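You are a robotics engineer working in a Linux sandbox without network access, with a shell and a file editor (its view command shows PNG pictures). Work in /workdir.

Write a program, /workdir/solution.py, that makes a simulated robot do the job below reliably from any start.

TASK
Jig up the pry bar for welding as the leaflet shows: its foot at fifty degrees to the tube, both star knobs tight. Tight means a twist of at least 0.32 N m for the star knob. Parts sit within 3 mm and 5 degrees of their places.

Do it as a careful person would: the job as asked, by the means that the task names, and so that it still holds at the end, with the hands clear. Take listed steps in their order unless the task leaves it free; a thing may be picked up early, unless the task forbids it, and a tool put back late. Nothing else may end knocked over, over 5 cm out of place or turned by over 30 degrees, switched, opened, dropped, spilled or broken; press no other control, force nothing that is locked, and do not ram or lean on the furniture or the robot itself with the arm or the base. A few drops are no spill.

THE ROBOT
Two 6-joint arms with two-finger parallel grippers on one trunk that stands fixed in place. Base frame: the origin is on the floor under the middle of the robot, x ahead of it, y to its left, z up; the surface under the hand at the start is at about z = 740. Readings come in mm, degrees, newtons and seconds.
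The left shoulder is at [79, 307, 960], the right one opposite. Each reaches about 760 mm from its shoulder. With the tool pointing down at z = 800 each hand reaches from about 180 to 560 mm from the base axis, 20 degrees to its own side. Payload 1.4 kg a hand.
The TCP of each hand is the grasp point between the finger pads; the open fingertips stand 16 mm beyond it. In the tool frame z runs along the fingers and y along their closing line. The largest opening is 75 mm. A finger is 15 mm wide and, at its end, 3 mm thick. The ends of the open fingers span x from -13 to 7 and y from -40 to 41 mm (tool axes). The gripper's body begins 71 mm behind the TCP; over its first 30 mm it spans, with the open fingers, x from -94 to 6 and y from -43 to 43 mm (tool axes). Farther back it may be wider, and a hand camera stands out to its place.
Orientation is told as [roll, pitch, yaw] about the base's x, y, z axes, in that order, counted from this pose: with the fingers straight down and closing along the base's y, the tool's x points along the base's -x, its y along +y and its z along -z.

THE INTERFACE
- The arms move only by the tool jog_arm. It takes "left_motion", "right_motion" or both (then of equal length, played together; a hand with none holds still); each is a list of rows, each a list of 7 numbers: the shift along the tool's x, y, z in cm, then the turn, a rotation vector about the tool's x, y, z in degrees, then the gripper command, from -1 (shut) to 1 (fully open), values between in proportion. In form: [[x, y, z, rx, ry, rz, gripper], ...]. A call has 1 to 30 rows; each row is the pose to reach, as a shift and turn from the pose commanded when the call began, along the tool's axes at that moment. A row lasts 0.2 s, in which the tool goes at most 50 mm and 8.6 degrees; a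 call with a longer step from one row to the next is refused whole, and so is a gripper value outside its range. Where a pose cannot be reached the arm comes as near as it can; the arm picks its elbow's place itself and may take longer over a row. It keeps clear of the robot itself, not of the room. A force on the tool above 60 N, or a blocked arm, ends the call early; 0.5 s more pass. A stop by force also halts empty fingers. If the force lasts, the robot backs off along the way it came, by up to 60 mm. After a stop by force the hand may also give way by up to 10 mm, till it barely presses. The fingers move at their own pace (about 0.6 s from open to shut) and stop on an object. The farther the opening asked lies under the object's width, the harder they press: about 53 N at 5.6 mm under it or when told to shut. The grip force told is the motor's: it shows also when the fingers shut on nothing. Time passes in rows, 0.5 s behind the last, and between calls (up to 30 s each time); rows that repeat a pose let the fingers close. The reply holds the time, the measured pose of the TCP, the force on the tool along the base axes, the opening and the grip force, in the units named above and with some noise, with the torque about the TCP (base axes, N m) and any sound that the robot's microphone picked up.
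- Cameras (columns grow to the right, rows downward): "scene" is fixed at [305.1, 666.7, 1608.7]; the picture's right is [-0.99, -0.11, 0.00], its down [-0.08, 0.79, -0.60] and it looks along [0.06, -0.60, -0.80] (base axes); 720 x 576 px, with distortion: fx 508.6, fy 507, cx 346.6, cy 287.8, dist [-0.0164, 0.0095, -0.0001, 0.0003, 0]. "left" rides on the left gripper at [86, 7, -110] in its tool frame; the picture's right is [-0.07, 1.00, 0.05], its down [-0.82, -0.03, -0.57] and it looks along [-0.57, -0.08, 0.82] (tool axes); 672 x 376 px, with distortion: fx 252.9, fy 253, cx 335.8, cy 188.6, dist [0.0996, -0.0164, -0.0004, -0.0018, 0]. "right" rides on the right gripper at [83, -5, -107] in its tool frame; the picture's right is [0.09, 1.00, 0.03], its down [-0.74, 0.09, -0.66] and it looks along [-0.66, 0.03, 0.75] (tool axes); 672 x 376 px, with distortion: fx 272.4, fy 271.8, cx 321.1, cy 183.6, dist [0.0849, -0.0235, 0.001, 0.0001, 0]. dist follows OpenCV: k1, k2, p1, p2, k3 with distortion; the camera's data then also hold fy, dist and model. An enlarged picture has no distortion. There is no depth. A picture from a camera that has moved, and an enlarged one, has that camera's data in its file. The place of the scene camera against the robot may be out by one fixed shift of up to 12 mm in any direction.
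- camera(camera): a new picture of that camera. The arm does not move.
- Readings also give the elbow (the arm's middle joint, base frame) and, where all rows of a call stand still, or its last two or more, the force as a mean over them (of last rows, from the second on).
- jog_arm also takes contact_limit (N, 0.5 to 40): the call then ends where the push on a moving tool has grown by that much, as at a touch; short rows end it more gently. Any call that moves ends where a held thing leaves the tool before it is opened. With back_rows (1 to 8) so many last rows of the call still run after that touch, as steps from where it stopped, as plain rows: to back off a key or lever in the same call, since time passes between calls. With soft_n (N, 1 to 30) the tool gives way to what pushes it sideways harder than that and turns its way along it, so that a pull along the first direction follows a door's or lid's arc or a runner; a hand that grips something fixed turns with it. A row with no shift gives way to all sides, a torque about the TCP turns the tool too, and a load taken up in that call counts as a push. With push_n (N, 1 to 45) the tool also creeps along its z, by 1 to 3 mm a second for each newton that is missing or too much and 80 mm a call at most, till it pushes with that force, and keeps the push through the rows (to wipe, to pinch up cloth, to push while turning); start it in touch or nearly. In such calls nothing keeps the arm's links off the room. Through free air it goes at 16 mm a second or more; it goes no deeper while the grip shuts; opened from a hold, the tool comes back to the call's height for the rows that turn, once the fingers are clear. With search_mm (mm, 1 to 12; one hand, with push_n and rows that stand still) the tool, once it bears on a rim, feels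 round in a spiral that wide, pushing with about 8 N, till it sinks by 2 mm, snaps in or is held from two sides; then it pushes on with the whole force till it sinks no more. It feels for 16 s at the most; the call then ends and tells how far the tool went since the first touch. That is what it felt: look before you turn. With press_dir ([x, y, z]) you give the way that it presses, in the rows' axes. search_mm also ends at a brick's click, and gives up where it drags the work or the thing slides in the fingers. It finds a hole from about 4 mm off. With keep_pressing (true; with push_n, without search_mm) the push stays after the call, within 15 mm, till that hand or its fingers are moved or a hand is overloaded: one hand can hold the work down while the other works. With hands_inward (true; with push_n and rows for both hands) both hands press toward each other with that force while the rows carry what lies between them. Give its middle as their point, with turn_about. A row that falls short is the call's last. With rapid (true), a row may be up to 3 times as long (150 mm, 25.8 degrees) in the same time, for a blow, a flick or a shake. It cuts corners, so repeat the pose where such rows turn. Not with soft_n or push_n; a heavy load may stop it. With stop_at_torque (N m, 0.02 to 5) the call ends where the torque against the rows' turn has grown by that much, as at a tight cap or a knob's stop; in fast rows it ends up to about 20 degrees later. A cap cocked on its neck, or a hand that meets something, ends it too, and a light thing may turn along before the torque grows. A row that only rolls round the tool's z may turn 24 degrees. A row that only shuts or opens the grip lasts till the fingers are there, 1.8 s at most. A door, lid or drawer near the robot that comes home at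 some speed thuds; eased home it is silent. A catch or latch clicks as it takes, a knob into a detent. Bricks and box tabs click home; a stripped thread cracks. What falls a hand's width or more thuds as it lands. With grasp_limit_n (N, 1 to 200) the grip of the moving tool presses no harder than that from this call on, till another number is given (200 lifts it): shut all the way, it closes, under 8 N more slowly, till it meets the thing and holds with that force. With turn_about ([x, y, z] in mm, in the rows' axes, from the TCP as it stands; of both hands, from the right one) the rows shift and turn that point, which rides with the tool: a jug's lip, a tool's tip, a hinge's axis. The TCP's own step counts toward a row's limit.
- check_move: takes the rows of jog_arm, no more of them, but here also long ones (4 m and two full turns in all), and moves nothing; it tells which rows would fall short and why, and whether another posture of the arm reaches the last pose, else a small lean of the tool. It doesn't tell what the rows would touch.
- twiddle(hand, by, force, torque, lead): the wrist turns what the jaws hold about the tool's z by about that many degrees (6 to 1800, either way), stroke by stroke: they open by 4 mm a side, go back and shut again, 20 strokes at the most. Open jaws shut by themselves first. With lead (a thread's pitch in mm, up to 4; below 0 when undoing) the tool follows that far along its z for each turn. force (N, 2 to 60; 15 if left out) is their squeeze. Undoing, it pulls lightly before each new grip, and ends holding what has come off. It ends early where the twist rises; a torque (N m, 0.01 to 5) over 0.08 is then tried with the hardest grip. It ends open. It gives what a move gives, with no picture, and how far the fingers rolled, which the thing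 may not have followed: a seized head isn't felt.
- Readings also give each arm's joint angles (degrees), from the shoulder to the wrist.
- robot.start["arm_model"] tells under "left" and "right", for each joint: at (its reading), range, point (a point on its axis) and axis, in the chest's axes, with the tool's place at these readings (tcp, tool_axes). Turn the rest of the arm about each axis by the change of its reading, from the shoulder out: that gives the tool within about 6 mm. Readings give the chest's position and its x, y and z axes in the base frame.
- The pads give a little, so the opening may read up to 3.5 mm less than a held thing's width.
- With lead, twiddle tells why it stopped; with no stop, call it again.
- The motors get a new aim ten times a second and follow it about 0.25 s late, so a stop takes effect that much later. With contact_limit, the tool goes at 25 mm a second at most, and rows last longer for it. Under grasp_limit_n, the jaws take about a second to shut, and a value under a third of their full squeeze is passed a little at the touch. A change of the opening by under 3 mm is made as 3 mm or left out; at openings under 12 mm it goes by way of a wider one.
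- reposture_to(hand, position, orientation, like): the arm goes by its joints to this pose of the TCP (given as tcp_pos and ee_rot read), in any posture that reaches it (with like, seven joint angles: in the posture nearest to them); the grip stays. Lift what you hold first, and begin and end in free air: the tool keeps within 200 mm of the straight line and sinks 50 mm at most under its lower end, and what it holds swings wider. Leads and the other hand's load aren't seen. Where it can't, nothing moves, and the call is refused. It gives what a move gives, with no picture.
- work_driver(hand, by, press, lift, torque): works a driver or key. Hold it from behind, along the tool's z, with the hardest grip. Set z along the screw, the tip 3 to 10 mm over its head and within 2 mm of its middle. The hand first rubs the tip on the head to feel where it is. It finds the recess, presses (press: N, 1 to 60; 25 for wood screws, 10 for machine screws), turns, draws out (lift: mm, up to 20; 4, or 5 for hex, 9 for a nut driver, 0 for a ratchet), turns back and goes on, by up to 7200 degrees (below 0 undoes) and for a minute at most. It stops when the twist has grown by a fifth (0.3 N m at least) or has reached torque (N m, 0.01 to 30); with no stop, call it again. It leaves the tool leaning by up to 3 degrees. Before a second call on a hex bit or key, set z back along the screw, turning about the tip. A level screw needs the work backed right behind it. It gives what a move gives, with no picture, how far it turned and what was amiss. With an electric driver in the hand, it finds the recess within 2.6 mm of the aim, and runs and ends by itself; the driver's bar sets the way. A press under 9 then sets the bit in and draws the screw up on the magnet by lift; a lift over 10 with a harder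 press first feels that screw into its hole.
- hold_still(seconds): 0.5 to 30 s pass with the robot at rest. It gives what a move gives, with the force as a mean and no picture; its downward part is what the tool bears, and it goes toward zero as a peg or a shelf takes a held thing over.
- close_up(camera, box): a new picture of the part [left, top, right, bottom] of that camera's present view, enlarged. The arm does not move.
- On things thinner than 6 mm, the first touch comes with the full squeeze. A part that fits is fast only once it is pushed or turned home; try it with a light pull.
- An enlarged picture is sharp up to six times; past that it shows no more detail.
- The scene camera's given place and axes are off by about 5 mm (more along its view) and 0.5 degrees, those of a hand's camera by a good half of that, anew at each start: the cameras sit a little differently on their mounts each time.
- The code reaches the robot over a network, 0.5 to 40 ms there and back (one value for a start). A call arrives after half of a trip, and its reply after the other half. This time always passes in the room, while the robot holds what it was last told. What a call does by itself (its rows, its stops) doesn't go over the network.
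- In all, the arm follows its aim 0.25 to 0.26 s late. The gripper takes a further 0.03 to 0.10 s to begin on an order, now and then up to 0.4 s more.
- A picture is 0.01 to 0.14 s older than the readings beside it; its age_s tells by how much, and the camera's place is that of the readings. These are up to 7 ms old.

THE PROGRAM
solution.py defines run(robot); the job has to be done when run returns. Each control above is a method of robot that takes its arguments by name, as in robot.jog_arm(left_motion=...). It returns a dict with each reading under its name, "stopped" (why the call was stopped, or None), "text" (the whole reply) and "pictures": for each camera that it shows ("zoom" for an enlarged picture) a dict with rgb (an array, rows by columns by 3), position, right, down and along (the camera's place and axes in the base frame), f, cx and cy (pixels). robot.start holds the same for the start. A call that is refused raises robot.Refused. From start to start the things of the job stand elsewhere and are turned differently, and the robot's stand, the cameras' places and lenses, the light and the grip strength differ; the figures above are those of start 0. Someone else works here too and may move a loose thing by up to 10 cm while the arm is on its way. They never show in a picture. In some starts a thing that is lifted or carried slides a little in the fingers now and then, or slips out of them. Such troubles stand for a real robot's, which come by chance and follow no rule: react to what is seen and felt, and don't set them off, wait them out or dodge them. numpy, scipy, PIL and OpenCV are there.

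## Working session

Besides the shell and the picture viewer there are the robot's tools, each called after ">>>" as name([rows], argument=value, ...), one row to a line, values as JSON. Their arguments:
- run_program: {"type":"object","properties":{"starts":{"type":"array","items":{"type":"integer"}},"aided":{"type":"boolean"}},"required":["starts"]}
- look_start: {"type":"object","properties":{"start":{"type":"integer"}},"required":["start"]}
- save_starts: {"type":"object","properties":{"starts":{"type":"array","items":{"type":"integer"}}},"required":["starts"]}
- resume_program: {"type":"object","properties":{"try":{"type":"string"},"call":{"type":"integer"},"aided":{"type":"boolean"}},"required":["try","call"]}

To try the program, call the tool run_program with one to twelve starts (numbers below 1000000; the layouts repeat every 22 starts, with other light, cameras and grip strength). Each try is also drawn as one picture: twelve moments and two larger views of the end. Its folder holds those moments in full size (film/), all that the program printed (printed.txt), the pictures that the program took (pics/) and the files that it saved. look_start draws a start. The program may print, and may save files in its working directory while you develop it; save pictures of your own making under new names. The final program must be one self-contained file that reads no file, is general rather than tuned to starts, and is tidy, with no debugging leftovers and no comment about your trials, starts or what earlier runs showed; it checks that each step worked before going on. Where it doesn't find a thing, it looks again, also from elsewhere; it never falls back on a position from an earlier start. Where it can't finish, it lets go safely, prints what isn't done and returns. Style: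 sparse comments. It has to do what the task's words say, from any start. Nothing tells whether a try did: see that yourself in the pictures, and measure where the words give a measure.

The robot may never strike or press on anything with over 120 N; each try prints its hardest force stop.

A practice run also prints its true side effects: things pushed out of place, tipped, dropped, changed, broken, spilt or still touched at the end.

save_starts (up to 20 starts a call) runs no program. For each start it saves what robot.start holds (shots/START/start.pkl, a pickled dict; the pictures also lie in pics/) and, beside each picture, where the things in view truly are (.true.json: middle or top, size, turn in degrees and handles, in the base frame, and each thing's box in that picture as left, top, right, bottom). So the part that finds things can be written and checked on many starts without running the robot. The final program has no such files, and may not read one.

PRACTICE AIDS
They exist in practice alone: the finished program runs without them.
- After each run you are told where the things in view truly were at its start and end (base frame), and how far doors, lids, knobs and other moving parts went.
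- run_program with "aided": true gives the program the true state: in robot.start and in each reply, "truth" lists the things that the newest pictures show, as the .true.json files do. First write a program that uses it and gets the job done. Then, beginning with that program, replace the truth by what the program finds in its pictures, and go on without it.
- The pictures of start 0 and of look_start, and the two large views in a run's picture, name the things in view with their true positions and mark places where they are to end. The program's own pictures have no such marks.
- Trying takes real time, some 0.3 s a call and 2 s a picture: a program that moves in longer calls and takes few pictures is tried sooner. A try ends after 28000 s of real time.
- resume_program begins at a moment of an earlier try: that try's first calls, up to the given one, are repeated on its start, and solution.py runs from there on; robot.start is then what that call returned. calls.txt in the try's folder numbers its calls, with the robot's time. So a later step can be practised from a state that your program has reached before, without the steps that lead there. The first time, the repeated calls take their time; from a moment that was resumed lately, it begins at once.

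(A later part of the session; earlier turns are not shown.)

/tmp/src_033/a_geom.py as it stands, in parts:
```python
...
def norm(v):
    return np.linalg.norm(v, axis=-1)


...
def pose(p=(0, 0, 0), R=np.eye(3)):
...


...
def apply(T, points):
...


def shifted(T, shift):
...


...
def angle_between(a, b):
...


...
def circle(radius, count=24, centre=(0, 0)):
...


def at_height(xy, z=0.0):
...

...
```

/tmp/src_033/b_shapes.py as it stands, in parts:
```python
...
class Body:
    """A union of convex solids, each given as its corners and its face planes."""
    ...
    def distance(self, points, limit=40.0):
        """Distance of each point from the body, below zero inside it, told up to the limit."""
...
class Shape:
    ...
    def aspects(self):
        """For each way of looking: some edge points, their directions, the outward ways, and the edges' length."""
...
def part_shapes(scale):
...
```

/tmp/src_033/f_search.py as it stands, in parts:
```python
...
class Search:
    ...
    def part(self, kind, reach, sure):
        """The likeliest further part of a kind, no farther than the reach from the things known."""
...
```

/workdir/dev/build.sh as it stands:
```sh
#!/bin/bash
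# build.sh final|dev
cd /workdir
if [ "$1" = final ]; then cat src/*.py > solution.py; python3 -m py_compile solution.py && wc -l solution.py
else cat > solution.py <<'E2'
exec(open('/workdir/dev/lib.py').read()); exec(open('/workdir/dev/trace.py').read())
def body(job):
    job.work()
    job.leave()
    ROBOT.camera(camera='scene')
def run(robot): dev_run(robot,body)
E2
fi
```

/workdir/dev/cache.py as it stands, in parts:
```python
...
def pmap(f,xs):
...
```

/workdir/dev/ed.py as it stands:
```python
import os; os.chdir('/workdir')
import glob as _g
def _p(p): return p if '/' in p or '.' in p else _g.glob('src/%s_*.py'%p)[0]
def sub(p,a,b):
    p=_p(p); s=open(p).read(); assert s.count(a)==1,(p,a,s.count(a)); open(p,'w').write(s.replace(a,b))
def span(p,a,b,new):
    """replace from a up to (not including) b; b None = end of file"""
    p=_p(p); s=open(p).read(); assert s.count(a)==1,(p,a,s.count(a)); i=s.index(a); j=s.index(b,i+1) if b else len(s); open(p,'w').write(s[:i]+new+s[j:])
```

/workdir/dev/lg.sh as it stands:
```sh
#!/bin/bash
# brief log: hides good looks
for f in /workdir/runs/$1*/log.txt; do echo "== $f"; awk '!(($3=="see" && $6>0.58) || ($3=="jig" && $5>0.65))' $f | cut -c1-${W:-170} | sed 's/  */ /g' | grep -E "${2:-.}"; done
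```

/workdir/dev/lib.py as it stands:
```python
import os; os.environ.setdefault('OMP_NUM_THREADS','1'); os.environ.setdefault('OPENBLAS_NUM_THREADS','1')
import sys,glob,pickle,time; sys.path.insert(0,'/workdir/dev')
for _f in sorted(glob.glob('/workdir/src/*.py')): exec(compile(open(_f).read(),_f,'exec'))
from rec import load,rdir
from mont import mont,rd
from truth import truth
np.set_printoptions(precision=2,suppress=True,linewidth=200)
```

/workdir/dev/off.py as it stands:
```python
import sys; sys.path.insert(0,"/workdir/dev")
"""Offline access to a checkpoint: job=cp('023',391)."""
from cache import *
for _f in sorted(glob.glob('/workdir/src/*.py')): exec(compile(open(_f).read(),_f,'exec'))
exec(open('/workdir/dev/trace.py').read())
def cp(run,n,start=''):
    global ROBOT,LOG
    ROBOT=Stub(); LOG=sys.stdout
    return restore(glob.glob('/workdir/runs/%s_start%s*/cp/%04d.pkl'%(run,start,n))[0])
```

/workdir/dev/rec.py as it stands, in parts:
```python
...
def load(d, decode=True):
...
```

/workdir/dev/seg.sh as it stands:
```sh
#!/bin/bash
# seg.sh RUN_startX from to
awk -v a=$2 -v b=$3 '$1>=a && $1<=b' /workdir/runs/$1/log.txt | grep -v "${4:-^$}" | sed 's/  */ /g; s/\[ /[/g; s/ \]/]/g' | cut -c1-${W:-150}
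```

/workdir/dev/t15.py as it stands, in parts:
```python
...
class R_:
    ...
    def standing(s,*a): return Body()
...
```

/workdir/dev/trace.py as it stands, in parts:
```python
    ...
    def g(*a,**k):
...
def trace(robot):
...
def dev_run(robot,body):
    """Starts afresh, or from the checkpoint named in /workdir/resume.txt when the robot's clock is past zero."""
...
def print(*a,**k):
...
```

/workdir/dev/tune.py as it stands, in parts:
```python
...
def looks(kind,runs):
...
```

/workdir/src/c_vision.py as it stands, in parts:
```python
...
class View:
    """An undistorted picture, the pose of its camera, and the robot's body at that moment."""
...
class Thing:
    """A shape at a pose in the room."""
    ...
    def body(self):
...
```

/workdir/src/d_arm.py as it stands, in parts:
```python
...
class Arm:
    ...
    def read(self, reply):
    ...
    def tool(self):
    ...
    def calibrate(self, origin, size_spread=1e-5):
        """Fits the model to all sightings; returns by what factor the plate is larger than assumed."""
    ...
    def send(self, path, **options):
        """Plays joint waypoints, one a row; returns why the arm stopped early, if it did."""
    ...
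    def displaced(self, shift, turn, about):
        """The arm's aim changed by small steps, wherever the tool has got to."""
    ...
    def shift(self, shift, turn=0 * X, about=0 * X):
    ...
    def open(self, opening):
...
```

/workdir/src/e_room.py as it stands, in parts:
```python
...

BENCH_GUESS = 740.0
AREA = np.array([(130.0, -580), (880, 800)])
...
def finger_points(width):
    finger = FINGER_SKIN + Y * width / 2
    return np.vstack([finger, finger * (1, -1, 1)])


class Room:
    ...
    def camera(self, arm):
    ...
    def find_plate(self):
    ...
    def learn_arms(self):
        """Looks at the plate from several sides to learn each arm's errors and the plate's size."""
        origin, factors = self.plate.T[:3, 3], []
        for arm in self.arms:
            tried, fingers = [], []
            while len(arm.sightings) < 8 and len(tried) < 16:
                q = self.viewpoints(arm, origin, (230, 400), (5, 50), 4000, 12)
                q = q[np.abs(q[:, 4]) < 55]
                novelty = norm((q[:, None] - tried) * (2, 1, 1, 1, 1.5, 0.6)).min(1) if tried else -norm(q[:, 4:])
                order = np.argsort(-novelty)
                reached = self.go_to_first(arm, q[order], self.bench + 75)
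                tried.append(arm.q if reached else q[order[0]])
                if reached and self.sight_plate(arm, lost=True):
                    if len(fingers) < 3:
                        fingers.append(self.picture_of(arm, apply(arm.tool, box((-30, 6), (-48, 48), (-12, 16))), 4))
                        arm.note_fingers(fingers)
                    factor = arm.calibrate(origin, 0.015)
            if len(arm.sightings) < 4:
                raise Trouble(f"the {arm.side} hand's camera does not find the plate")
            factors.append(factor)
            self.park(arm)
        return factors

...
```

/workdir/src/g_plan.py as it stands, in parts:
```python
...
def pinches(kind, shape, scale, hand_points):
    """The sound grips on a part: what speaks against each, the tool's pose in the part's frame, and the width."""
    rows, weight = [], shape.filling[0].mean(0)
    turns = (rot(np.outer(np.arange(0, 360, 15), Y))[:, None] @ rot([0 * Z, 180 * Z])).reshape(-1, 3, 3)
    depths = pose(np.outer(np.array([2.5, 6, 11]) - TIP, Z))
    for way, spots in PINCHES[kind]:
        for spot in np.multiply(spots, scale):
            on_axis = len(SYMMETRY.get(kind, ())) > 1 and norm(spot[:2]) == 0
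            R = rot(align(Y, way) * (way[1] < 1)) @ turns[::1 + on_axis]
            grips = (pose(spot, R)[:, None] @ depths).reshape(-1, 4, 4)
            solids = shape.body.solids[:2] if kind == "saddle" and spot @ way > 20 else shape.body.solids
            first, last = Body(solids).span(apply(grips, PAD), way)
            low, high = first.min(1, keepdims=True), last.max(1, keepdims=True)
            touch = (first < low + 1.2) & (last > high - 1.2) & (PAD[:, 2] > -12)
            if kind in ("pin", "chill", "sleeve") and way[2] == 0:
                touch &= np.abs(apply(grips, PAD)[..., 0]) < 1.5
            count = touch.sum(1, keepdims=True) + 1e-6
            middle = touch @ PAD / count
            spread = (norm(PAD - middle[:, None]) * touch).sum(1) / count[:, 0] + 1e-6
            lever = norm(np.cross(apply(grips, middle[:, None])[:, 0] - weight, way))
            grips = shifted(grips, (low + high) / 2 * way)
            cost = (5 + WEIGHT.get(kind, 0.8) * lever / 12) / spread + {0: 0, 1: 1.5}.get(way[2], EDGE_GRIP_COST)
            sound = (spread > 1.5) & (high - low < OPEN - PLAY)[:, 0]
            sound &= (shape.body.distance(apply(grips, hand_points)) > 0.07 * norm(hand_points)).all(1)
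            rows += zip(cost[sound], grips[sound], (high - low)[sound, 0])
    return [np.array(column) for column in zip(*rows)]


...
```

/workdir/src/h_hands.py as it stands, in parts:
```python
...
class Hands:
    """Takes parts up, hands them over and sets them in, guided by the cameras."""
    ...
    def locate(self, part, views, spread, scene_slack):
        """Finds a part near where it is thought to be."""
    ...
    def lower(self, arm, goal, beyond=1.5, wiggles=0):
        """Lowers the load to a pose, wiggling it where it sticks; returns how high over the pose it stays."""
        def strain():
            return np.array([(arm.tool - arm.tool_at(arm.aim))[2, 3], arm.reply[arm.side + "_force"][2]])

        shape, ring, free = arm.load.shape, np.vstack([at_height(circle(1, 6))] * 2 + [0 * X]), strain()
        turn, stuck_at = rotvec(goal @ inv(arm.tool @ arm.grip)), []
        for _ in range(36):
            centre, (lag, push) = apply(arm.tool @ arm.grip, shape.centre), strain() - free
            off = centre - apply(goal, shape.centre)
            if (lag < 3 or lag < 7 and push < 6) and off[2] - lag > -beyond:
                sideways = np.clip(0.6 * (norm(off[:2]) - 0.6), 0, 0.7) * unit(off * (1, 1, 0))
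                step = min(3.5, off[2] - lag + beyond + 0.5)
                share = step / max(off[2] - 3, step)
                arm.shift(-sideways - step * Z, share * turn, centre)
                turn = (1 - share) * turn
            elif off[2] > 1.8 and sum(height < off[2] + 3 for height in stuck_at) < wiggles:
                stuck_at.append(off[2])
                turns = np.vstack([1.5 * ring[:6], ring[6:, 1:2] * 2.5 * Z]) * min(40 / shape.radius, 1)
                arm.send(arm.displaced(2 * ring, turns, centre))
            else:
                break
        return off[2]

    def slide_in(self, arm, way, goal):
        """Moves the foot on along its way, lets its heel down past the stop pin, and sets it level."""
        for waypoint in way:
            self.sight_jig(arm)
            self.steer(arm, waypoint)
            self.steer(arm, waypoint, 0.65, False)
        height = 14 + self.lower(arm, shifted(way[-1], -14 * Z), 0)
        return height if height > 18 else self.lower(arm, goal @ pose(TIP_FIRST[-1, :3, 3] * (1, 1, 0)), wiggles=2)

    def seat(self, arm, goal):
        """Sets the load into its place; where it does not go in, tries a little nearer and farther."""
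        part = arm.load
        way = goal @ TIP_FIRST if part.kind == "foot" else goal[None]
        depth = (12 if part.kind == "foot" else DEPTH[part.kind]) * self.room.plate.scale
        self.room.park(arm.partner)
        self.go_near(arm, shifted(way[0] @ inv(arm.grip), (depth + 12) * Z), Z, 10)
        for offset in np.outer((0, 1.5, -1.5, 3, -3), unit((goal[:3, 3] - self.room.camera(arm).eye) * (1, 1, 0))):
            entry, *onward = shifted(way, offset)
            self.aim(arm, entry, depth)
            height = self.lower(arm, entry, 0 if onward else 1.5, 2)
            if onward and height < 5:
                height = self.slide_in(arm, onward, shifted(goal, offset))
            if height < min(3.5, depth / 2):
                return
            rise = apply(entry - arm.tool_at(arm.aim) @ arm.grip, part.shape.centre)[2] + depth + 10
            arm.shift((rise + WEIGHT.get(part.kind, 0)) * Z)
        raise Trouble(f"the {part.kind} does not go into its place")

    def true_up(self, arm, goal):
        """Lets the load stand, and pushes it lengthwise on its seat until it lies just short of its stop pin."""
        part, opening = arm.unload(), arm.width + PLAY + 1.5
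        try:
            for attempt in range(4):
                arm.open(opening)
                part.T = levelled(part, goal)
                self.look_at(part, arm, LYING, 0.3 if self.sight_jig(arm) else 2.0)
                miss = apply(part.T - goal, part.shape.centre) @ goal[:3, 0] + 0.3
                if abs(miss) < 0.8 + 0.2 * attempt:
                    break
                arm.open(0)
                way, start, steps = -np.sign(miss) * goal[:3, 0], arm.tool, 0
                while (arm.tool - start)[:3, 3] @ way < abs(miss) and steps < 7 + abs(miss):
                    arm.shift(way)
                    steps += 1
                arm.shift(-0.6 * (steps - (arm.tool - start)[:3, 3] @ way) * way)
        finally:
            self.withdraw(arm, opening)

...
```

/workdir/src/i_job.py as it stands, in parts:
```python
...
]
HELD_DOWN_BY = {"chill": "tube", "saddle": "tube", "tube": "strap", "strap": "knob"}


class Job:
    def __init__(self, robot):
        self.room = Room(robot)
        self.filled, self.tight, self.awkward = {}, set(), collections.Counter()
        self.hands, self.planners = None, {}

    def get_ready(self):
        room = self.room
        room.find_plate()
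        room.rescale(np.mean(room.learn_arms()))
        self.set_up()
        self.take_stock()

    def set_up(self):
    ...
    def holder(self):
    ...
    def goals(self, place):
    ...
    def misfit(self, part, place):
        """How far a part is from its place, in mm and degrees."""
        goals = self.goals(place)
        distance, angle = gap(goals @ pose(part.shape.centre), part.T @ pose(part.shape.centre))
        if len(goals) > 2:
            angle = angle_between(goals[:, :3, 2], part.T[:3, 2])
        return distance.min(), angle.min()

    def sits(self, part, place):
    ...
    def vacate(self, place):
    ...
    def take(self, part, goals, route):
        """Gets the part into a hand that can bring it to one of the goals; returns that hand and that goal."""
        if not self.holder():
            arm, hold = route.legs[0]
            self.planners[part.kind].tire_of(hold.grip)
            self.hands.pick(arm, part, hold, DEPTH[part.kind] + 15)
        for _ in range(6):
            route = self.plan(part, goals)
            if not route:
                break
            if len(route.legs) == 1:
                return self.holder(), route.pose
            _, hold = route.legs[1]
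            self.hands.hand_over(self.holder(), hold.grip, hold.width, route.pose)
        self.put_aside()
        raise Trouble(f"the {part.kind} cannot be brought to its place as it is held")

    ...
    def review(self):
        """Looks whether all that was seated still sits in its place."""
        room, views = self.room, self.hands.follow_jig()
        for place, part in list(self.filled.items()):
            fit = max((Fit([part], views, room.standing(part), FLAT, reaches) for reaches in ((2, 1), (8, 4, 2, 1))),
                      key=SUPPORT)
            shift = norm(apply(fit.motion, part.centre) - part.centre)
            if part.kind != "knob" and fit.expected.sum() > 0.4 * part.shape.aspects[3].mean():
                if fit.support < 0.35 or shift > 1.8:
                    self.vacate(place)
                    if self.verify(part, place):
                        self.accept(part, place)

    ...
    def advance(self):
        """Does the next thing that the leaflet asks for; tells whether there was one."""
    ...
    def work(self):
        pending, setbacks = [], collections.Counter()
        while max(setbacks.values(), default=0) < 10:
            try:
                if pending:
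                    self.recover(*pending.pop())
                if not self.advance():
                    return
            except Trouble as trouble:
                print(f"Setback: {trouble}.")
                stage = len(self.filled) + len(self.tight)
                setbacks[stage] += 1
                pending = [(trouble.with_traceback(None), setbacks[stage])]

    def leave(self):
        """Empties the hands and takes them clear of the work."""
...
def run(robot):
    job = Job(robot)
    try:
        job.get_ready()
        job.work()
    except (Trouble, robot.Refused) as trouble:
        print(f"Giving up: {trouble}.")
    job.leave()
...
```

```bash
cd /workdir/dev && cat > t17.py <<'E'
from t15 import *
def go(f):
    cv2.setNumThreads(1); out=[]; H=Hands.__new__(Hands); H.room=R_(); S=None
    with open(f,'rb') as h:
        while True:
            try: d=pickle.load(h)
            except Exception: break
            if d['slack']<1 and d.get('true'):
                S=S or part_shapes(d['scale']); V=[]
                for v in d['views']:
                    w=View(dict(v,rgb=cv2.imdecode(v['jpg'],1)),v['T'],Body(v['cover'])); w.arm=v['arm']; V.append(w)
                p=Thing(d['kind'],S[d['kind']],d['prior']); m=(p.shape.corners.min(0)+p.shape.corners.max(0))/2
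                try: fit=H.locate(p,V,d['spread'],d['slack'])
                except Lost: print('lost',f[-21:-10],d['n'],d['kind']); continue
                out.append((d['kind'],d['held'],norm(apply(d['T'],m)-d['true']['c']),norm(apply(p.T,m)-d['true']['c']),fit.support))
    return out
if __name__=='__main__':
    rows=sum(pmap(go,sorted(sum((glob.glob('/workdir/runs/%s*/looks.pkl'%a) for a in sys.argv[1:]),[]))),[])
    for k,held in sorted({r[:2] for r in rows}):
        a=np.array([x[2:] for x in rows if x[:2]==(k,held)]); print(k,held,len(a),'med',np.median(a,0).round(2),'p90',np.percentile(a[:,:2],90,axis=0).round(2))
E
time python3 t17.py 033 032
```

```text
lost 032_start59 645 tube
lost 032_start59 649 tube
lost 032_start59 670 tube
block False 18 med [0.9  0.88 0.78] p90 [1.83 1.61]
block True 36 med [0.93 0.96 0.74] p90 [1.57 1.38]
chill False 18 med [0.9  0.93 0.76] p90 [1.47 1.68]
chill True 40 med [0.89 0.92 0.75] p90 [1.44 1.71]
foot False 44 med [0.97 0.94 0.78] p90 [1.38 1.45]
foot True 30 med [1.13 1.04 0.77] p90 [2.03 2.02]
knob False 45 med [0.98 0.97 0.72] p90 [1.81 1.86]
knob True 48 med [1.3  1.2  0.72] p90 [2.39 2.42]
pin False 57 med [0.94 1.03 0.68] p90 [1.97 1.95]
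pin True 120 med [0.94 0.93 0.66] p90 [2.43 2.31]
saddle False 37 med [0.85 0.8  0.79] p90 [1.78 1.47]
saddle True 81 med [0.92 0.92 0.73] p90 [1.62 1.77]
sleeve False 25 med [1.   0.86 0.85] p90 [2.87 2.96]
sleeve True 64 med [1.23 1.26 0.77] p90 [2.37 2.39]
strap False 24 med [0.91 0.96 0.75] p90 [1.61 1.8 ]
strap True 46 med [1.   0.96 0.75] p90 [1.89 1.7 ]
tube False 64 med [1.09 0.98 0.79] p90 [1.87 2.04]
tube True 39 med [1.72 1.51 0.8 ] p90 [2.91 2.86]
real	0m50.740s
user	1m35.976s
sys	0m0.501s
```

```bash
cd /workdir && cat > dev/t18.py <<'E'
from off import *
job=cp('033',527,'57')
t=time.process_time(); job.set_up(); print({k:len(p.grips) for k,p in job.planners.items()},time.process_time()-t)
E
(cd dev; python3 t18.py); python3 - <<'E'
exec(open('/workdir/dev/ed.py').read())
sub('e','return np.vstack([finger, finger * (1, -1, 1)])','return np.concatenate([finger, finger * (1, -1, 1)], -2)')
sub('g','''            rows += zip(cost[sound]''','''            sound &= shape.body.distance(apply(grips, finger_points((high - low + PLAY)[:, None])), 3).min(1) > 2.4
            rows += zip(cost[sound]''')
E
(cd dev; python3 t18.py); grep -n "def distance" -A22 src/b_shapes.py
```

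```text
{'block': 1955, 'strap': 1560, 'saddle': 1459, 'pin': 338, 'tube': 639, 'knob': 280, 'chill': 300, 'foot': 1482, 'sleeve': 216} 0.9977854490000002
{'block': 1856, 'strap': 1507, 'saddle': 1373, 'pin': 321, 'tube': 639, 'knob': 270, 'chill': 272, 'foot': 1482, 'sleeve': 216} 1.346714759
48:    def distance(self, points, limit=40.0):
49-        """Distance of each point from the body, below zero inside it, told up to the limit."""
50-        flat = np.reshape(points, (-1, 3))
51-        result = np.full(len(flat), float(limit))
52-        if self.solids:
53-            close = np.flatnonzero(flat[:, 2] < self.high[:, 2].max() + limit)
54-            x, y, z = np.ascontiguousarray(flat[close].T)
55-            for (_, planes), low, high in zip(self.solids, self.low - limit, self.high + limit):
56-                i = np.flatnonzero((y > low[1]) & (y < high[1]))
57-                i = close[i[(x[i] > low[0]) & (x[i] < high[0]) & (z[i] > low[2]) & (z[i] < high[2])]]
58-                if len(i):
59-                    result[i] = np.minimum(result[i], (planes[:, :3] @ flat[i].T + planes[:, 3:]).max(0))
60-        return result.reshape(np.shape(points)[:-1])
61-
62-    def span(self, points, way):
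63-        """Where lines through the points first enter the body and last leave it."""
64-        first, last = np.full(points.shape[:-1], 999.0), np.full(points.shape[:-1], -999.0)
65-        for _, planes in self.solids:
66-            rate = planes[:, :3] @ way + 1e-7
67-            t = -(points @ planes[:, :3].T + planes[:, 3]) / rate
68-            enter, leave = t[..., rate < 0].max(-1), t[..., rate > 0].min(-1)
69-            met = enter < leave
70-            first[met], last[met] = np.minimum(first, enter)[met], np.maximum(last, leave)[met]
```

```bash
cd /workdir && python3 - <<'E'
exec(open('/workdir/dev/ed.py').read())
sub('h','''        shape, ring, free = arm.load.shape, np.vstack([at_height(circle(1, 6))] * 2 + [0 * X]), strain()
''','''        shape, free = arm.load.shape, strain()
''')
span('h','''                turns = np.vstack([1.5 * ring[:6]''','''            else:
                break
        return off[2]''','''                self.wiggle(arm, centre, lag + 1.5)
''')
sub('h','''    def slide_in(self''','''    def wiggle(self, arm, centre, relief):
        """Takes the pressure off a load that sticks, and jiggles it while the pressure returns."""
        shifts, turns = self.room.rng.uniform(-1, 1, (2, 20, 3)) * (np.arange(20) < 18)[:, None]
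        shifts = np.c_[1.8 * shifts[:, :2], np.interp(range(20), (2, 14), (relief, 0))]
        arm.send(arm.displaced(shifts, turns * min(88 / arm.load.shape.radius, 2.2), centre))

    def slide_in(self''')
sub('h','''                arm.shift(-0.6 * (steps - (arm.tool - start)[:3, 3] @ way) * way)
''','''                arm.shift(-0.6 * (steps - (arm.tool - start)[:3, 3] @ way) * way)
                part.T = shifted(part.T, abs(miss) * way)
''')
sub('i','''        goals = self.goals(place)
        distance, angle = gap(goals @ pose(part.shape.centre), part.T @ pose(part.shape.centre))
        if len(goals) > 2:
            angle = angle_between(goals[:, :3, 2], part.T[:3, 2])
        return distance.min(), angle.min()
''','''        goals, weights = self.goals(place), SLEEVE_PLAY if part.kind == "sleeve" else 1
        distance = norm((apply(goals, [part.shape.centre]) - part.centre) * weights)
        angle = angle_between(goals[:, :3, 2], part.T[:3, 2]) if len(goals) > 2 else gap(goals, part.T)[1]
        return distance.min(), angle.min()
''')
sub('i','''"strap": "knob"}
''','''"strap": "knob"}
# The sleeve goes along with the tube, so that mainly its height tells whether it sits.
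SLEEVE_PLAY = np.array([0.4, 0.4, 1])
''')
E
sed -i 's/SLEEVE_PLAY/SLEEVE_WEIGHTS/' src/i_job.py
dev/seg.sh 033_start57 520 640 "jig r\|jig l" | cut -c1-220; echo 033_start57/cp/0527.pkl > resume.txt; cat solution.py
```

```text
 520 606 see sleeve l 0.69 [0.7 0.8] d [-0.7 -0.6 3.2] [0. -0.1 -0.1] sc 9.6 L E[-1. -2.1 -5.8] t1/0
 524 610 grasped 18.1 of 19.3 [-0.4 -2. 0.5]
 527 611 see sleeve l 0.69 [0.7 0.7] d [-2.3 -0.5 1.5] [-0.7 -1.2 -0.5] sc 6.1 L E[-0. -1. -7.8] t1/0
 527 611 seat sleeve left lean 30
 532 620 see sleeve l 0.73 [0.8 0.7] d [5.6 0.5 -6.9] [5.2 1. -6.2] sc 8.5 S E[0.1 0.2 0.3] t2/1
 536 622 see sleeve l 0.79 [0.8 0.8] d [0.1 0.2 -0.7] [-0.2 -0.1 -0.2] sc 15.5 S E[-0. 0.2 0.9] t0/1
 542 626 aimed [-0.8 0. 23.1] [0. 0.2 -0.4] E[-0.1 -0. 1.2] t0/0
 552 640 BLOCKED 19.8/0.6 16.6/0.9 13.8/1.6 10.2/1.5 6.7/1.5 4.7/2.9 3.8/5.5 3.7/6.1 3.9/6.2 3.9/6.3 [-1. -3.4 4.] [6.5, -0.1, 2.6]
 556 641 see sleeve l 0.79 [0.8 0.8] d [0.1 0. -0.1] [-0. 0. -0.] sc 16.7 S E[-0.3 -0.1 1.1] t0/0
 560 643 see sleeve l 0.79 [0.8 0.8] d [0.1 -0. -0.1] [0.1 0. 0.] sc 16.0 S E[-0.2 -0.7 1.8] t0/0
 560 643 aimed [0.3 0.3 28.7] [-0.2 -0.2 0.2] E[-0.2 -0.7 1.8] t0/0
 571 658 BLOCKED 27.8/0.5 24.0/0.2 22.1/1.7 18.9/2.0 16.3/2.9 10.8/0.9 8.1/1.7 4.1/1.2 3.3/3.1 4.1/3.7 3.9/3.6 [-1.2 -3. 3.9] [7.8, -0.8, 1.2]
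 575 660 see sleeve l 0.78 [0.8 0.8] d [0.2 0. -0.3] [-0. 0.1 -0.1] sc 14.5 S E[-0.7 -0.9 1.6] t0/0
 579 662 see sleeve l 0.76 [0.8 0.8] d [0.1 -0. -0.2] [0. -0. 0.] sc 12.9 S E[-0. -1.4 2.5] t0/0
 587 667 aimed [0.8 0.1 23.4] [0.3 0. 0.] E[-0.2 -1. 2.6] t0/1
 597 681 BLOCKED 20.4/0.1 17.0/0.2 13.3/0.0 10.1/0.4 6.5/0.3 5.1/2.3 5.1/5.7 4.8/6.5 5.0/6.6 5.2/6.8 [-0.5 -5.4 5.3] [5.9, 0.2, 3.7]
 601 683 see sleeve l 0.78 [0.8 0.8] d [-0.5 -0.1 0.8] [0.1 -0.1 0.1] sc 16.1 S E[-0.1 -0.2 0.9] t1/1
 605 684 see sleeve l 0.80 [0.8 0.8] d [0.1 0. -0.2] [-0.2 0. -0.1] sc 16.3 S E[-0.2 -0.2 1.3] t0/0
 609 687 aimed [-0.1 -0.1 25.6] [0.2 -0.2 -0.2] E[0. -0.6 0.7] t0/0
 619 701 BLOCKED 22.0/0.0 19.4/0.9 18.9/3.8 13.7/2.2 10.1/2.1 6.1/1.6 4.3/3.3 4.1/6.1 4.3/6.2 4.2/6.1 [-2.6 -3.3 4.2] [4.8, -0.5, 4.1]
 623 703 see sleeve l 0.78 [0.8 0.8] d [0.3 -0.1 -1.1] [0.1 -0.1 0.] sc 15.3 S E[-0.7 -0.4 2.2] t1/1
 627 705 see sleeve l 0.75 [0.8 0.8] d [0.2 -0. -0.4] [-0. -0. -0.] sc 14.1 S E[0.1 -1.2 1.9] t0/1
 631 707 aimed [-0.2 0.8 24.5] [0.3 0. -0.1] E[-0.3 -1.5 1.7] t0/1
 637 718 BLOCKED 20.6/-0.5 19.5/1.8 19.2/4.9 18.7/7.8 18.3/7.3 18.8/7.8 [-2.7 -5.2 18.9] [5.8, -0.6, 4.8]
 638 719 TROUBLE the sleeve does not go into its place
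 638 719 seat sleeve left lean 30
exec(open('/workdir/dev/lib.py').read()); exec(open('/workdir/dev/trace.py').read())
def body(job):
    job.work()
    job.leave()
    ROBOT.camera(camera='scene')
def run(robot): dev_run(robot,body)
```

```bash
cd /workdir && cat > solution.py <<'E'
exec(open('/workdir/dev/lib.py').read()); exec(open('/workdir/dev/trace.py').read())
def body(job):
    job.advance()
    ROBOT.camera(camera='scene')
def run(robot): dev_run(robot,body)
E
cp solution.py dev/one.py
```

```text
(no output)
```

>>> resume_program(try="033_start57", call=527, aided=true)

```text
start 57: the program ran to its end; ended at 685 s after 62 calls; force stops 0; side effects: none; picture: runs/035_start57/film.png
truly, at the start (base frame, mm): jig plate middle [497.0, 126.0, 783.0], turned -77.0 degrees; stop pin middle [414.0, -140.0, 769.0], turned -176.0 degrees; stop pin middle [701.0, -190.0, 764.0], turned 168.0 degrees; stop pin middle [550.0, -87.0, 752.0], turned 171.0 degrees; tube saddle middle [491.0, -146.0, 767.0], turned 176.0 degrees; clamp strap middle [605.0, -212.0, 778.0], turned -91.0 degrees; tube saddle middle [577.0, -149.0, 767.0], turned 89.0 degrees; clamp strap middle [665.0, -321.0, 753.0], turned 13.0 degrees; copper chill block middle [654.0, -150.0, 761.0], turned 73.0 degrees; angle block middle [491.0, -258.0, 766.0], turned -91.0 degrees; handle tube middle [431.0, 498.0, 772.0], turned 31.0 degrees; steel sleeve middle [482.0, 391.0, 771.0], turned 43.0 degrees; forged bar foot middle [329.0, 373.0, 776.0], turned 179.0 degrees; star knob middle [464.0, 456.0, 765.0], turned 102.0 degrees; star knob middle [541.0, 446.0, 765.0], turned 73.0 degrees; bar parts board middle [421.0, 457.0, 755.0], turned -83.0 degrees
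truly, at the end (base frame, mm): jig plate middle [497.0, 126.0, 783.0], turned -77.0 degrees; stop pin middle [433.0, 24.0, 777.0], turned -35.0 degrees; stop pin middle [499.0, -26.0, 777.0], turned -92.0 degrees; stop pin middle [413.0, 286.0, 777.0], turned -22.0 degrees; tube saddle middle [425.0, 232.0, 775.0], turned -76.0 degrees; clamp strap middle [604.0, -210.0, 778.0], turned -91.0 degrees; tube saddle middle [445.0, 148.0, 775.0], turned 103.0 degrees; clamp strap middle [665.0, -321.0, 753.0], turned 13.0 degrees; copper chill block middle [459.0, 87.0, 769.0], turned 60.0 degrees; angle block middle [530.0, 16.0, 774.0], turned -78.0 degrees; handle tube middle [449.0, 134.0, 791.0], turned -76.0 degrees; steel sleeve middle [461.0, 84.0, 798.0], turned 180.0 degrees; forged bar foot middle [329.0, 373.0, 776.0], turned 179.0 degrees; star knob middle [464.0, 456.0, 765.0], turned 102.0 degrees; star knob middle [541.0, 446.0, 765.0], turned 73.0 degrees; jig parts board middle [533.0, -209.0, 768.0], turned -91.0 degrees
```

```bash
cd /workdir && W=220 dev/lg.sh 035
```

```text
== /workdir/runs/035_start57/log.txt
 527 0 seat sleeve left lean 30
 540 626 aimed [ 0.1 -0.1 24.9] [ 0.1 0. -0.1] E[-0.2 -0.2 1.1] t0/2
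 550 643 BLOCKED 21.9/0.9 18.3/0.8 17.4/3.4 12.3/1.8 8.2/1.2 5.7/2.2 4.3/4.2 3.4/5.9 3.7/6.0 3.9/6.3 [-0.6 -3.3 3.9] [2.4, 0.1, 3.5]
 560 647 aimed [ 0.5 -0.1 26.6] [ 0.1 -0.2 0.1] E[0.5 0.5 0.7] t0/2
 571 665 BLOCKED 23.9/0.2 20.5/0.3 17.8/1.1 14.8/1.7 10.9/1.3 7.4/1.2 3.8/1.1 3.0/3.8 3.0/4.4 3.1/4.3 3.3/4.5 [-0.6 -3.5 3.3] [-5.9, 0.7, 2.6]
 574 667 jig l 0.65 1085 [ 1.1 1.7 -0.1] [0.1 0.4 0.1]
 576 667 MISFIT sleeve 2.6 mm 0.5 deg [3.3 1.7 2.1] E[-1.5 -0.6 3.3] t1/0
 581 677 jig l 0.61 868 [ 1. 0.8 -1.5] [-0.5 0.4 0.2]
 584 680 jig l 0.61 1184 [ 0.2 -1.4 -0.7] [-0.1 -0.1 -0.1]
 587 684 jig l 0.63 1529 [ 1.7 0.8 -0.4] [-0.2 -0.1 0.3]
 588 684 misfit sleeve 2.1 mm 0.4 deg [ 4.7 2.4 -0.4] E[-0.2 0.1 0.8] t0/0
 589 684 END cpu 8 mem 160 9 0
```

```bash
cd /workdir && cat dev/tr2.py; python3 dev/tr2.py 035_start57 'handle,sleeve,chill' 10 48 | cut -c1-220
```

```text
"""tr2.py RUN name from to : compact trail of the things that move"""
import sys; sys.path.insert(0,'/workdir/dev')
from rec import load
import numpy as np, glob
L=load(glob.glob('/workdir/runs/'+sys.argv[1]+'*')[0],False); seen=set(); a=int(sys.argv[3])
for i in range(min(int(sys.argv[4])+1,len(L))):
    n,k,r=L[i]
    if not isinstance(r,dict): continue
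    for t in r.get('truth',[]):
        if any(nm in t['name'] for nm in sys.argv[2].split(',')):
            s='%s %d,%d,%d y%d t%d'%(t['name'][-5:],*t['centre'],t['yaw'],t['tilt'])
            if s not in seen and i>=a: print(i,s,*['w%.1f'%r[x+'_width'] for x in('left','right') if x+'_motion' in k],end=' | ')
            seen.add(s)
print()
10 leeve 458,87,824 y179 t2 w18.1 | 12 leeve 457,88,823 y178 t2 w18.1 | 13 leeve 458,88,823 y178 t2 | 14 leeve 457,88,820 y178 t2 w18.1 | 15 leeve 456,88,817 y178 t2 w18.1 | 16 leeve 457,87,816 y178 t2 w18.1 | 17  tube 4
```

```bash
cd /workdir && python3 dev/tr2.py 035_start57 'handle,sleeve,chill' 0 48 | sed 's/ w18.1//g'; python3 dev/mont.py /tmp/m.jpg 1 1 runs/035_start57/o/0576_sleeve.jpg
```

```text
0 block 459,87,769 y60 t0 | 0  tube 447,138,791 y-77 t0 | 0 leeve 416,415,803 y45 t0 | 1 leeve 419,248,879 y114 t21 | 2 leeve 458,91,849 y179 t1 | 6 leeve 459,87,827 y180 t0 | 10 leeve 458,87,824 y179 t2 | 12 leeve 457,88,823 y178 t2 | 13 leeve 458,88,823 y178 t2 | 14 leeve 457,88,820 y178 t2 | 15 leeve 456,88,817 y178 t2 | 16 leeve 457,87,816 y178 t2 | 17  tube 446,137,791 y-78 t0 | 17 leeve 457,87,811 y178 t2 | 18 leeve 457,87,807 y178 t2 | 19 leeve 457,87,804 y178 t2 | 20 leeve 457,87,803 y178 t2 | 22  tube 447,135,791 y-78 t0 | 22 leeve 458,85,803 y178 t2 | 24  tube 446,138,791 y-78 t0 | 24 leeve 456,89,825 y178 t2 | 28 leeve 458,89,827 y178 t2 | 32 leeve 459,89,825 y178 t2 | 34 leeve 459,89,823 y178 t1 | 35 leeve 459,89,820 y178 t1 | 36 leeve 459,89,817 y178 t1 | 37 leeve 459,88,814 y178 t1 | 38 leeve 459,88,810 y178 t1 | 39 leeve 459,88,807 y178 t1 | 40 leeve 459,88,803 y178 t1 | 41  tube 447,137,791 y-77 t0 | 41 leeve 459,87,803 y179 t1 | 43  tube 448,135,791 y-78 t0 | 43 leeve 459,85,803 y179 t2 | 44  tube 448,136,791 y-77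 t0 | 44 leeve 460,86,803 y179 t2 | 45  tube 449,134,791 y-76 t0 w28.1 | 45 leeve 461,84,798 y180 t0 w28.1 | 
```

View /tmp/m.jpg

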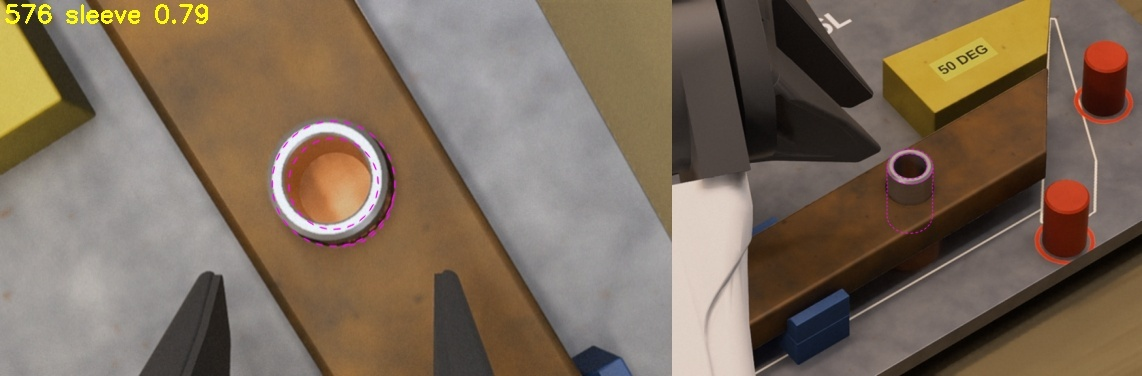

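```bash
cd /workdir/dev && cat > t18.py <<'E'
from off import *
for n in (527,638):
    job=cp('033',n,'57'); a=job.holder(); g=job.goals(STEPS[4][0]); T=a.tool@a.grip; g=g[gap(g,T)[1].argmin()]
    p=apply(g@inv(a.grip),finger_points(a.width)); print('lowest finger over plate',p[:,2].min()-job.room.plate.T[2,3],'tube top',35*job.room.plate.scale,inv(a.grip)[:3,3])
E
python3 t18.py; ./seg.sh 033_start57 505 535 | cut -c1-200; grep -h -A0 "BLOCKED" ../runs/03[23]*/log.txt | wc -l
```

```text
lowest finger over plate 38.97288788504841 tube top 33.64170736907947 [ 2.04  5.33 41.13]
lowest finger over plate 29.093624121280527 tube top 33.64170736907947 [ 4.2   4.99 31.11]
 512 596 LOOKED [475. 385. 766.] 109 missing []
 513 596 pick sleeve left cost 2.9 lean 29 [408. 409. 769.] [6. -0. 38.] [-0.5 0. -0.9]
 517 604 see sleeve l 0.72 [0.7 0.7] d [-1.3 -1.2 1.9] [-0. 0.9 0.2] sc 8.7 L E[-0.2 -1.2 -2.7] t1/0
 520 606 see sleeve l 0.69 [0.7 0.8] d [-0.7 -0.6 3.2] [0. -0.1 -0.1] sc 9.6 L E[-1. -2.1 -5.8] t1/0
 524 610 grasped 18.1 of 19.3 [-0.4 -2. 0.5]
 527 611 see sleeve l 0.69 [0.7 0.7] d [-2.3 -0.5 1.5] [-0.7 -1.2 -0.5] sc 6.1 L E[-0. -1. -7.8] t1/0
 527 611 seat sleeve left lean 30
 530 620 jig l 0.77 1416 [-0. -1. -0.4] [-0.2 0.3 -0.1]
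 532 620 see sleeve l 0.73 [0.8 0.7] d [5.6 0.5 -6.9] [5.2 1. -6.2] sc 8.5 S E[0.1 0.2 0.3] t2/1
 534 622 jig l 0.76 1238 [-0.9 -0.1 0.] [0.1 0.1 -0.1]
73
```

```bash
cd /workdir && python3 - <<'E'
exec(open('/workdir/dev/ed.py').read())
sub('h','''    def seat(self, arm, goal):''','''    def release_height(self, arm, goal, most):
        """How far over a pose the load has to be let go for the fingertips to stay off the jig."""
        heights = np.arange(0, most, 0.5)
        fingers = apply(shifted(goal @ inv(arm.grip), np.outer(heights, Z)), finger_points(arm.width))
        return heights[(self.room.standing().distance(fingers, 1).min(1) - heights / 3).argmax()]

    def seat(self, arm, goal):''')
sub('h','''            height = self.lower(arm, entry, 0 if onward else 1.5, 2)
''','''            rest = self.release_height(arm, entry, depth / 2)
            height = self.lower(arm, shifted(entry, rest * Z), 0 if onward or rest else 1.5, 2)
''')
span('i','''            shift = norm(apply(fit.motion, part.centre) - part.centre)''','''                    self.vacate(place)''','''            seen = Thing(part.kind, part.shape, fit.T)
            if part.kind != "knob" and fit.expected.sum() > 0.4 * part.shape.aspects[3].mean():
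                if fit.support < 0.35 or norm(seen.centre - part.centre) > (1.8 if self.sits(seen, place) else 0.9):
''')
E
sed -i 's/after=lambda r,s,part,place:say(.misfit. if r/after=lambda r,s,part,place:(r and part not in s.room.parts) or say("misfit" if r/' dev/trace.py; grep -n "'sits'" dev/trace.py | cut -c1-200; sed -i 's/==13:/in(13,20):/' dev/wig.py
grep -h "TIGHT" runs/033*/log.txt | cut -c1-100; dev/seg.sh 033_start51 1000 2000 "see\|jig" | tail -32 | cut -c1-170
```

```text
112:    wrapm(Job,'sits',after=lambda r,s,part,place:(r and part not in s.room.parts) or say("misfit" if r else 'MISFIT',part.kind,'%.1f mm %.1f deg'%s.misfit(part,place),(apply(inv(s.goals(place)[0])
 873 1012   TIGHT [-1.1, 0.1, -0.2] [0.13, -0.12, -0.04]
 940 1182   TIGHT [-0.8, 1.5, 0.0] [-0.04, 0.03, -0.09]
1257 1465   TIGHT [1.9, -1.3, 0.1] [0.24, 0.05, 0.01]
1358 1696   TIGHT [5.4, -3.2, 2.1] [0.14, -0.27, -0.08]
1202 1373   TIGHT [-8.9, 2.3, -1.2] [0.07, -0.27, -0.04]
1309 1621   TIGHT [4.9, -1.5, 0.5] [0.05, 0.0, -0.08]
1013 1178   TIGHT [5.4, 3.9, 1.3] [0.12, -0.05, -0.02]
1099 1384   TIGHT [0.0, -0.8, -0.2] [0.14, -0.14, 0.02]
1058 1255   TIGHT [-8.6, -4.1, -2.2] [0.11, -0.06, -0.12]
1147 1462   TIGHT [5.0, 4.3, 2.2] [0.18, 0.06, 0.0]
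1173 1404   TIGHT [-4.4, -0.7, -0.5] [0.11, -0.25, -0.09]
1267 1619   TIGHT [0.7, -1.2, 1.9] [0.15, 0.05, 0.14]
1191 1340 stroke [5.8, -1.5, 2.0] [-0.05, 0.48, 0.08]
1195 1354 stroke [-8.7, 1.0, -0.1] [0.05, 0.91, 0.07]
1199 1365 > l stopped in row 11 (left hand): the torque grew by the amount asked; the commanded pose is now the measured one
1200 1372 > l stopped in row 15 (left hand): the torque grew by the amount asked; the commanded pose is now the measured one
1202 1373 TIGHT [-8.9, 2.3, -1.2] [0.07, -0.27, -0.04]
1209 1376 MISFIT knob 3.9 mm 4.2 deg [-1.5 -2.1 2.9] E[-1.9 4.2 3.3] t4/0
1211 1381 PLATE MOVED 4.4 mm 1.27 deg
1221 1394 misfit knob 0.6 mm 1.0 deg [0. 0.4 -0.5] E[-0. -0.4 0.] t1/0
1222 1394 arc left 19 15
1234 1414 stroke [11.7, -4.7, 1.5] [0.14, 1.0, 0.11]
1238 1425 stroke [12.4, -5.6, 4.1] [0.31, 1.4, 0.06]
1242 1437 stroke [10.2, -5.0, 1.5] [-0.02, 0.15, 0.07]
1246 1448 stroke [-9.4, 3.1, 0.4] [-0.12, 0.57, 0.06]
1250 1459 stroke [-9.1, 3.7, -0.1] [0.09, 0.92, 0.14]
1254 1470 stroke [10.9, -3.6, 5.8] [0.3, 1.59, 0.09]
1258 1482 stroke [13.4, -5.6, 4.2] [0.24, 1.45, 0.01]
1262 1493 stroke [11.8, -5.6, 3.3] [0.19, 1.3, 0.1]
1266 1504 stroke [-10.4, 4.5, -0.3] [-0.2, 0.18, 0.11]
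1270 1515 stroke [9.4, -4.0, 4.4] [0.01, 0.66, 0.11]
1274 1526 stroke [12.4, -4.0, 2.6] [0.09, 1.06, 0.02]
1278 1537 stroke [-12.0, 4.3, 0.9] [-0.14, 0.0, 0.1]
1282 1548 stroke [10.6, -3.2, 4.5] [-0.07, 0.33, 0.08]
1286 1560 stroke [-6.6, 3.0, -0.4] [0.27, 1.19, 0.08]
1290 1571 stroke [-7.4, 3.7, 0.5] [0.06, 0.79, 0.09]
1294 1582 stroke [2.4, -0.3, 0.2] [0.1, 0.94, 0.12]
1298 1593 stroke [6.3, -3.2, 2.3] [0.18, 0.94, 0.08]
1302 1604 stroke [-3.4, 1.8, -0.2] [-0.21, 0.01, 0.09]
1306 1613 > l stopped in row 10 (left hand): the torque grew by the amount asked; the commanded pose is now the measured one
1307 1619 > l stopped in row 12 (left hand): the torque grew by the amount asked; the commanded pose is now the measured one
1309 1621 TIGHT [4.9, -1.5, 0.5] [0.05, 0.0, -0.08]
1316 1623 misfit knob 0.3 mm 0.4 deg [0.1 0.3 -0.1] E[0.8 0.1 0.4] t0/0
1319 1630 END cpu 170 mem 312 14 2
```

```bash
cd /workdir && python3 - <<'E'
exec(open('/workdir/dev/ed.py').read())
sub('e','''                    factor = arm.calibrate(origin, 0.015)
''','''                    arm.calibrate(origin, SIZE_SPREAD)
''')
sub('e','factors.append(factor)','factors.append(arm.calibrate(origin, SIZE_SPREAD))')
sub('e','BENCH_GUESS = 740.0','BENCH_GUESS, SIZE_SPREAD = 740.0, 0.015')
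sub('i','''        room.find_plate()
''','''        if not room.plate:
            room.find_plate()
''')
sub('i','''        if not self.holder():
            self.review()''','''        if not self.hands:
            self.get_ready()
        if not self.holder():
            self.review()''')
sub('i','''            except Trouble as trouble:
                print(f"Setback''','''            except (*SETBACKS, self.room.robot.Refused) as trouble:
                print(f"Setback''')
sub('i','''

class Job:''','''SETBACKS = (Trouble, ValueError, IndexError, cv2.error)


class Job:''')
span('i','''    try:
        job.get_ready()''','''    job.leave()''','''    job.work()
''')
E
sed -n 14,24p src/i_job.py; tail -8 src/i_job.py; echo "SETBACKS=(Trouble,)" >> dev/trace.py; dev/build.sh final; head -20 solution.py
```

```text
    [Place("strap", stud) for stud in STUDS],
    [Place("knob", stud, KNOB_START) for stud in STUDS],
]
HELD_DOWN_BY = {"chill": "tube", "saddle": "tube", "tube": "strap", "strap": "knob"}
# The sleeve goes along with the tube, so that mainly its height tells whether it sits.
SLEEVE_WEIGHTS = np.array([0.4, 0.4, 1])
SETBACKS = (Trouble, ValueError, IndexError, cv2.error)


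class Job:
    def __init__(self, robot):
        return empty + ["a knob is not tight" for place in STEPS[-1] if place not in self.tight]


def run(robot):
    job = Job(robot)
    job.work()
    job.leave()
    print("Not done: " + "; ".join(job.undone()) + "." if job.undone() else "The pry bar is jigged up.")
2696 solution.py
import collections
import contextlib
import functools
import itertools
import operator

import cv2
import numpy as np
from scipy import ndimage
from scipy.linalg import block_diag
from scipy.spatial import ConvexHull, cKDTree
from scipy.spatial.transform import Rotation

X, Y, Z = np.eye(3)


# ---------------------------------------------------------------- geometry

def unit(v):
    v = np.asarray(v, float)
```

>>> run_program(starts=[78,83])

```text
start 78: the program ran to its end; ended at 1103 s after 824 calls; force stops 0; side effects: none; picture: runs/036_start78/film.png
truly, at the start (base frame, mm): jig plate middle [403.0, 225.0, 780.0], turned -89.0 degrees; stop pin middle [286.0, -116.0, 761.0], turned 56.0 degrees; stop pin middle [342.0, -221.0, 761.0], turned 180.0 degrees; stop pin middle [594.0, -162.0, 761.0], turned 97.0 degrees; tube saddle middle [288.0, -236.0, 759.0], turned 179.0 degrees; clamp strap middle [270.0, 537.0, 775.0], turned 97.0 degrees; tube saddle middle [307.0, 477.0, 765.0], turned 5.0 degrees; clamp strap middle [263.0, 600.0, 775.0], turned 97.0 degrees; copper chill block middle [229.0, 468.0, 758.0], turned 140.0 degrees; angle block middle [378.0, 600.0, 764.0], turned 97.0 degrees; handle tube middle [512.0, -114.0, 774.0], turned 94.0 degrees; steel sleeve middle [396.0, -197.0, 768.0], turned 28.0 degrees; forged bar foot middle [394.0, -66.0, 773.0], turned 9.0 degrees; star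 knob middle [445.0, -199.0, 762.0], turned 76.0 degrees; star knob middle [448.0, -255.0, 762.0], turned 159.0 degrees; bar parts board middle [460.0, -134.0, 752.0], turned -173.0 degrees
truly, at the end (base frame, mm): jig plate middle [403.0, 225.0, 780.0], turned -89.0 degrees; stop pin middle [354.0, 403.0, 774.0], turned 34.0 degrees; stop pin middle [317.0, 138.0, 774.0], turned -120.0 degrees; stop pin middle [372.0, 74.0, 774.0], turned -13.0 degrees; tube saddle middle [356.0, 259.0, 773.0], turned -89.0 degrees; clamp strap middle [392.0, 259.0, 783.0], turned -89.0 degrees; tube saddle middle [355.0, 346.0, 772.0], turned 91.0 degrees; clamp strap middle [390.0, 347.0, 783.0], turned -89.0 degrees; copper chill block middle [357.0, 195.0, 766.0], turned 63.0 degrees; angle block middle [413.0, 109.0, 772.0], turned -89.0 degrees; handle tube middle [356.0, 249.0, 789.0], turned -90.0 degrees; steel sleeve middle [356.0, 197.0, 796.0], turned 39.0 degrees; forged bar foot middle [373.0, 92.0, 786.0], turned -39.0 degrees; star knob middle [397.0, 259.0, 819.0], turned 40.0 degrees; star knob middle [395.0, 347.0, 819.0], turned -160.0 degrees; bar parts board middle [460.0, -134.0, 752.0], turned -173.0 degrees
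The pry bar is jigged up.

start 83: the program ran to its end; ended at 1452 s after 1134 calls; force stops 0; side effects: none; picture: runs/036_start83/film.png
truly, at the start (base frame, mm): jig plate middle [458.0, 80.0, 788.0], turned -85.0 degrees; stop pin middle [348.0, -185.0, 770.0], turned 171.0 degrees; stop pin middle [676.0, -238.0, 770.0], turned -61.0 degrees; stop pin middle [371.0, -341.0, 770.0], turned 97.0 degrees; tube saddle middle [461.0, -133.0, 762.0], turned -72.0 degrees; clamp strap middle [587.0, -251.0, 783.0], turned -79.0 degrees; tube saddle middle [548.0, -197.0, 773.0], turned 101.0 degrees; clamp strap middle [647.0, -298.0, 763.0], turned -91.0 degrees; copper chill block middle [621.0, -184.0, 767.0], turned 87.0 degrees; angle block middle [489.0, -318.0, 772.0], turned -79.0 degrees; handle tube middle [360.0, 467.0, 783.0], turned -176.0 degrees; steel sleeve middle [376.0, 363.0, 777.0], turned 109.0 degrees; forged bar foot middle [319.0, 363.0, 782.0], turned 141.0 degrees; star knob middle [428.0, 350.0, 771.0], turned 6.0 degrees; star knob middle [510.0, 392.0, 771.0], turned 167.0 degrees; bar parts board middle [380.0, 401.0, 761.0], turned -82.0 degrees
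truly, at the end (base frame, mm): jig plate middle [458.0, 80.0, 788.0], turned -85.0 degrees; stop pin middle [439.0, -66.0, 782.0], turned 2.0 degrees; stop pin middle [398.0, 245.0, 782.0], turned -1.0 degrees; stop pin middle [382.0, -8.0, 782.0], turned 44.0 degrees; tube saddle middle [403.0, 191.0, 780.0], turned 95.0 degrees; clamp strap middle [445.0, 111.0, 790.0], turned -85.0 degrees; tube saddle middle [411.0, 108.0, 780.0], turned 95.0 degrees; clamp strap middle [437.0, 194.0, 790.0], turned -85.0 degrees; copper chill block middle [416.0, 48.0, 774.0], turned 121.0 degrees; angle block middle [475.0, -29.0, 779.0], turned -85.0 degrees; handle tube middle [412.0, 99.0, 796.0], turned -84.0 degrees; steel sleeve middle [417.0, 50.0, 803.0], turned 34.0 degrees; forged bar foot middle [437.0, -50.0, 793.0], turned -35.0 degrees; star knob middle [442.0, 195.0, 824.0], turned -47.0 degrees; star knob middle [449.0, 112.0, 824.0], turned 15.0 degrees; bar parts board middle [380.0, 401.0, 761.0], turned -82.0 degrees
Setback: the chill does not go into its place.
Setback: the pin is not where it was.
The pry bar is jigged up.
```

```bash
cd /workdir && cp solution.py /tmp/solution_036.py && cp -r src /tmp/src_036; ls runs/036_start83 | head -20; head -c 600 runs/036_start83/printed.txt; head -5 runs/036_start83/calls.txt | cut -c1-200; du -sh runs; df -h . | tail -1
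```

```text
calls.txt
film
film.png
pics
printed.txt
solution.py
Setback: the chill does not go into its place.
Setback: the pin is not where it was.
The pry bar is jigged up.
1 1.7 s jog_arm
2 4.8 s jog_arm
3 4.9 s close_up
4 5.1 s close_up
5 5.2 s close_up
19G	runs
/dev/vda        252G   21G   61G  26% /
```

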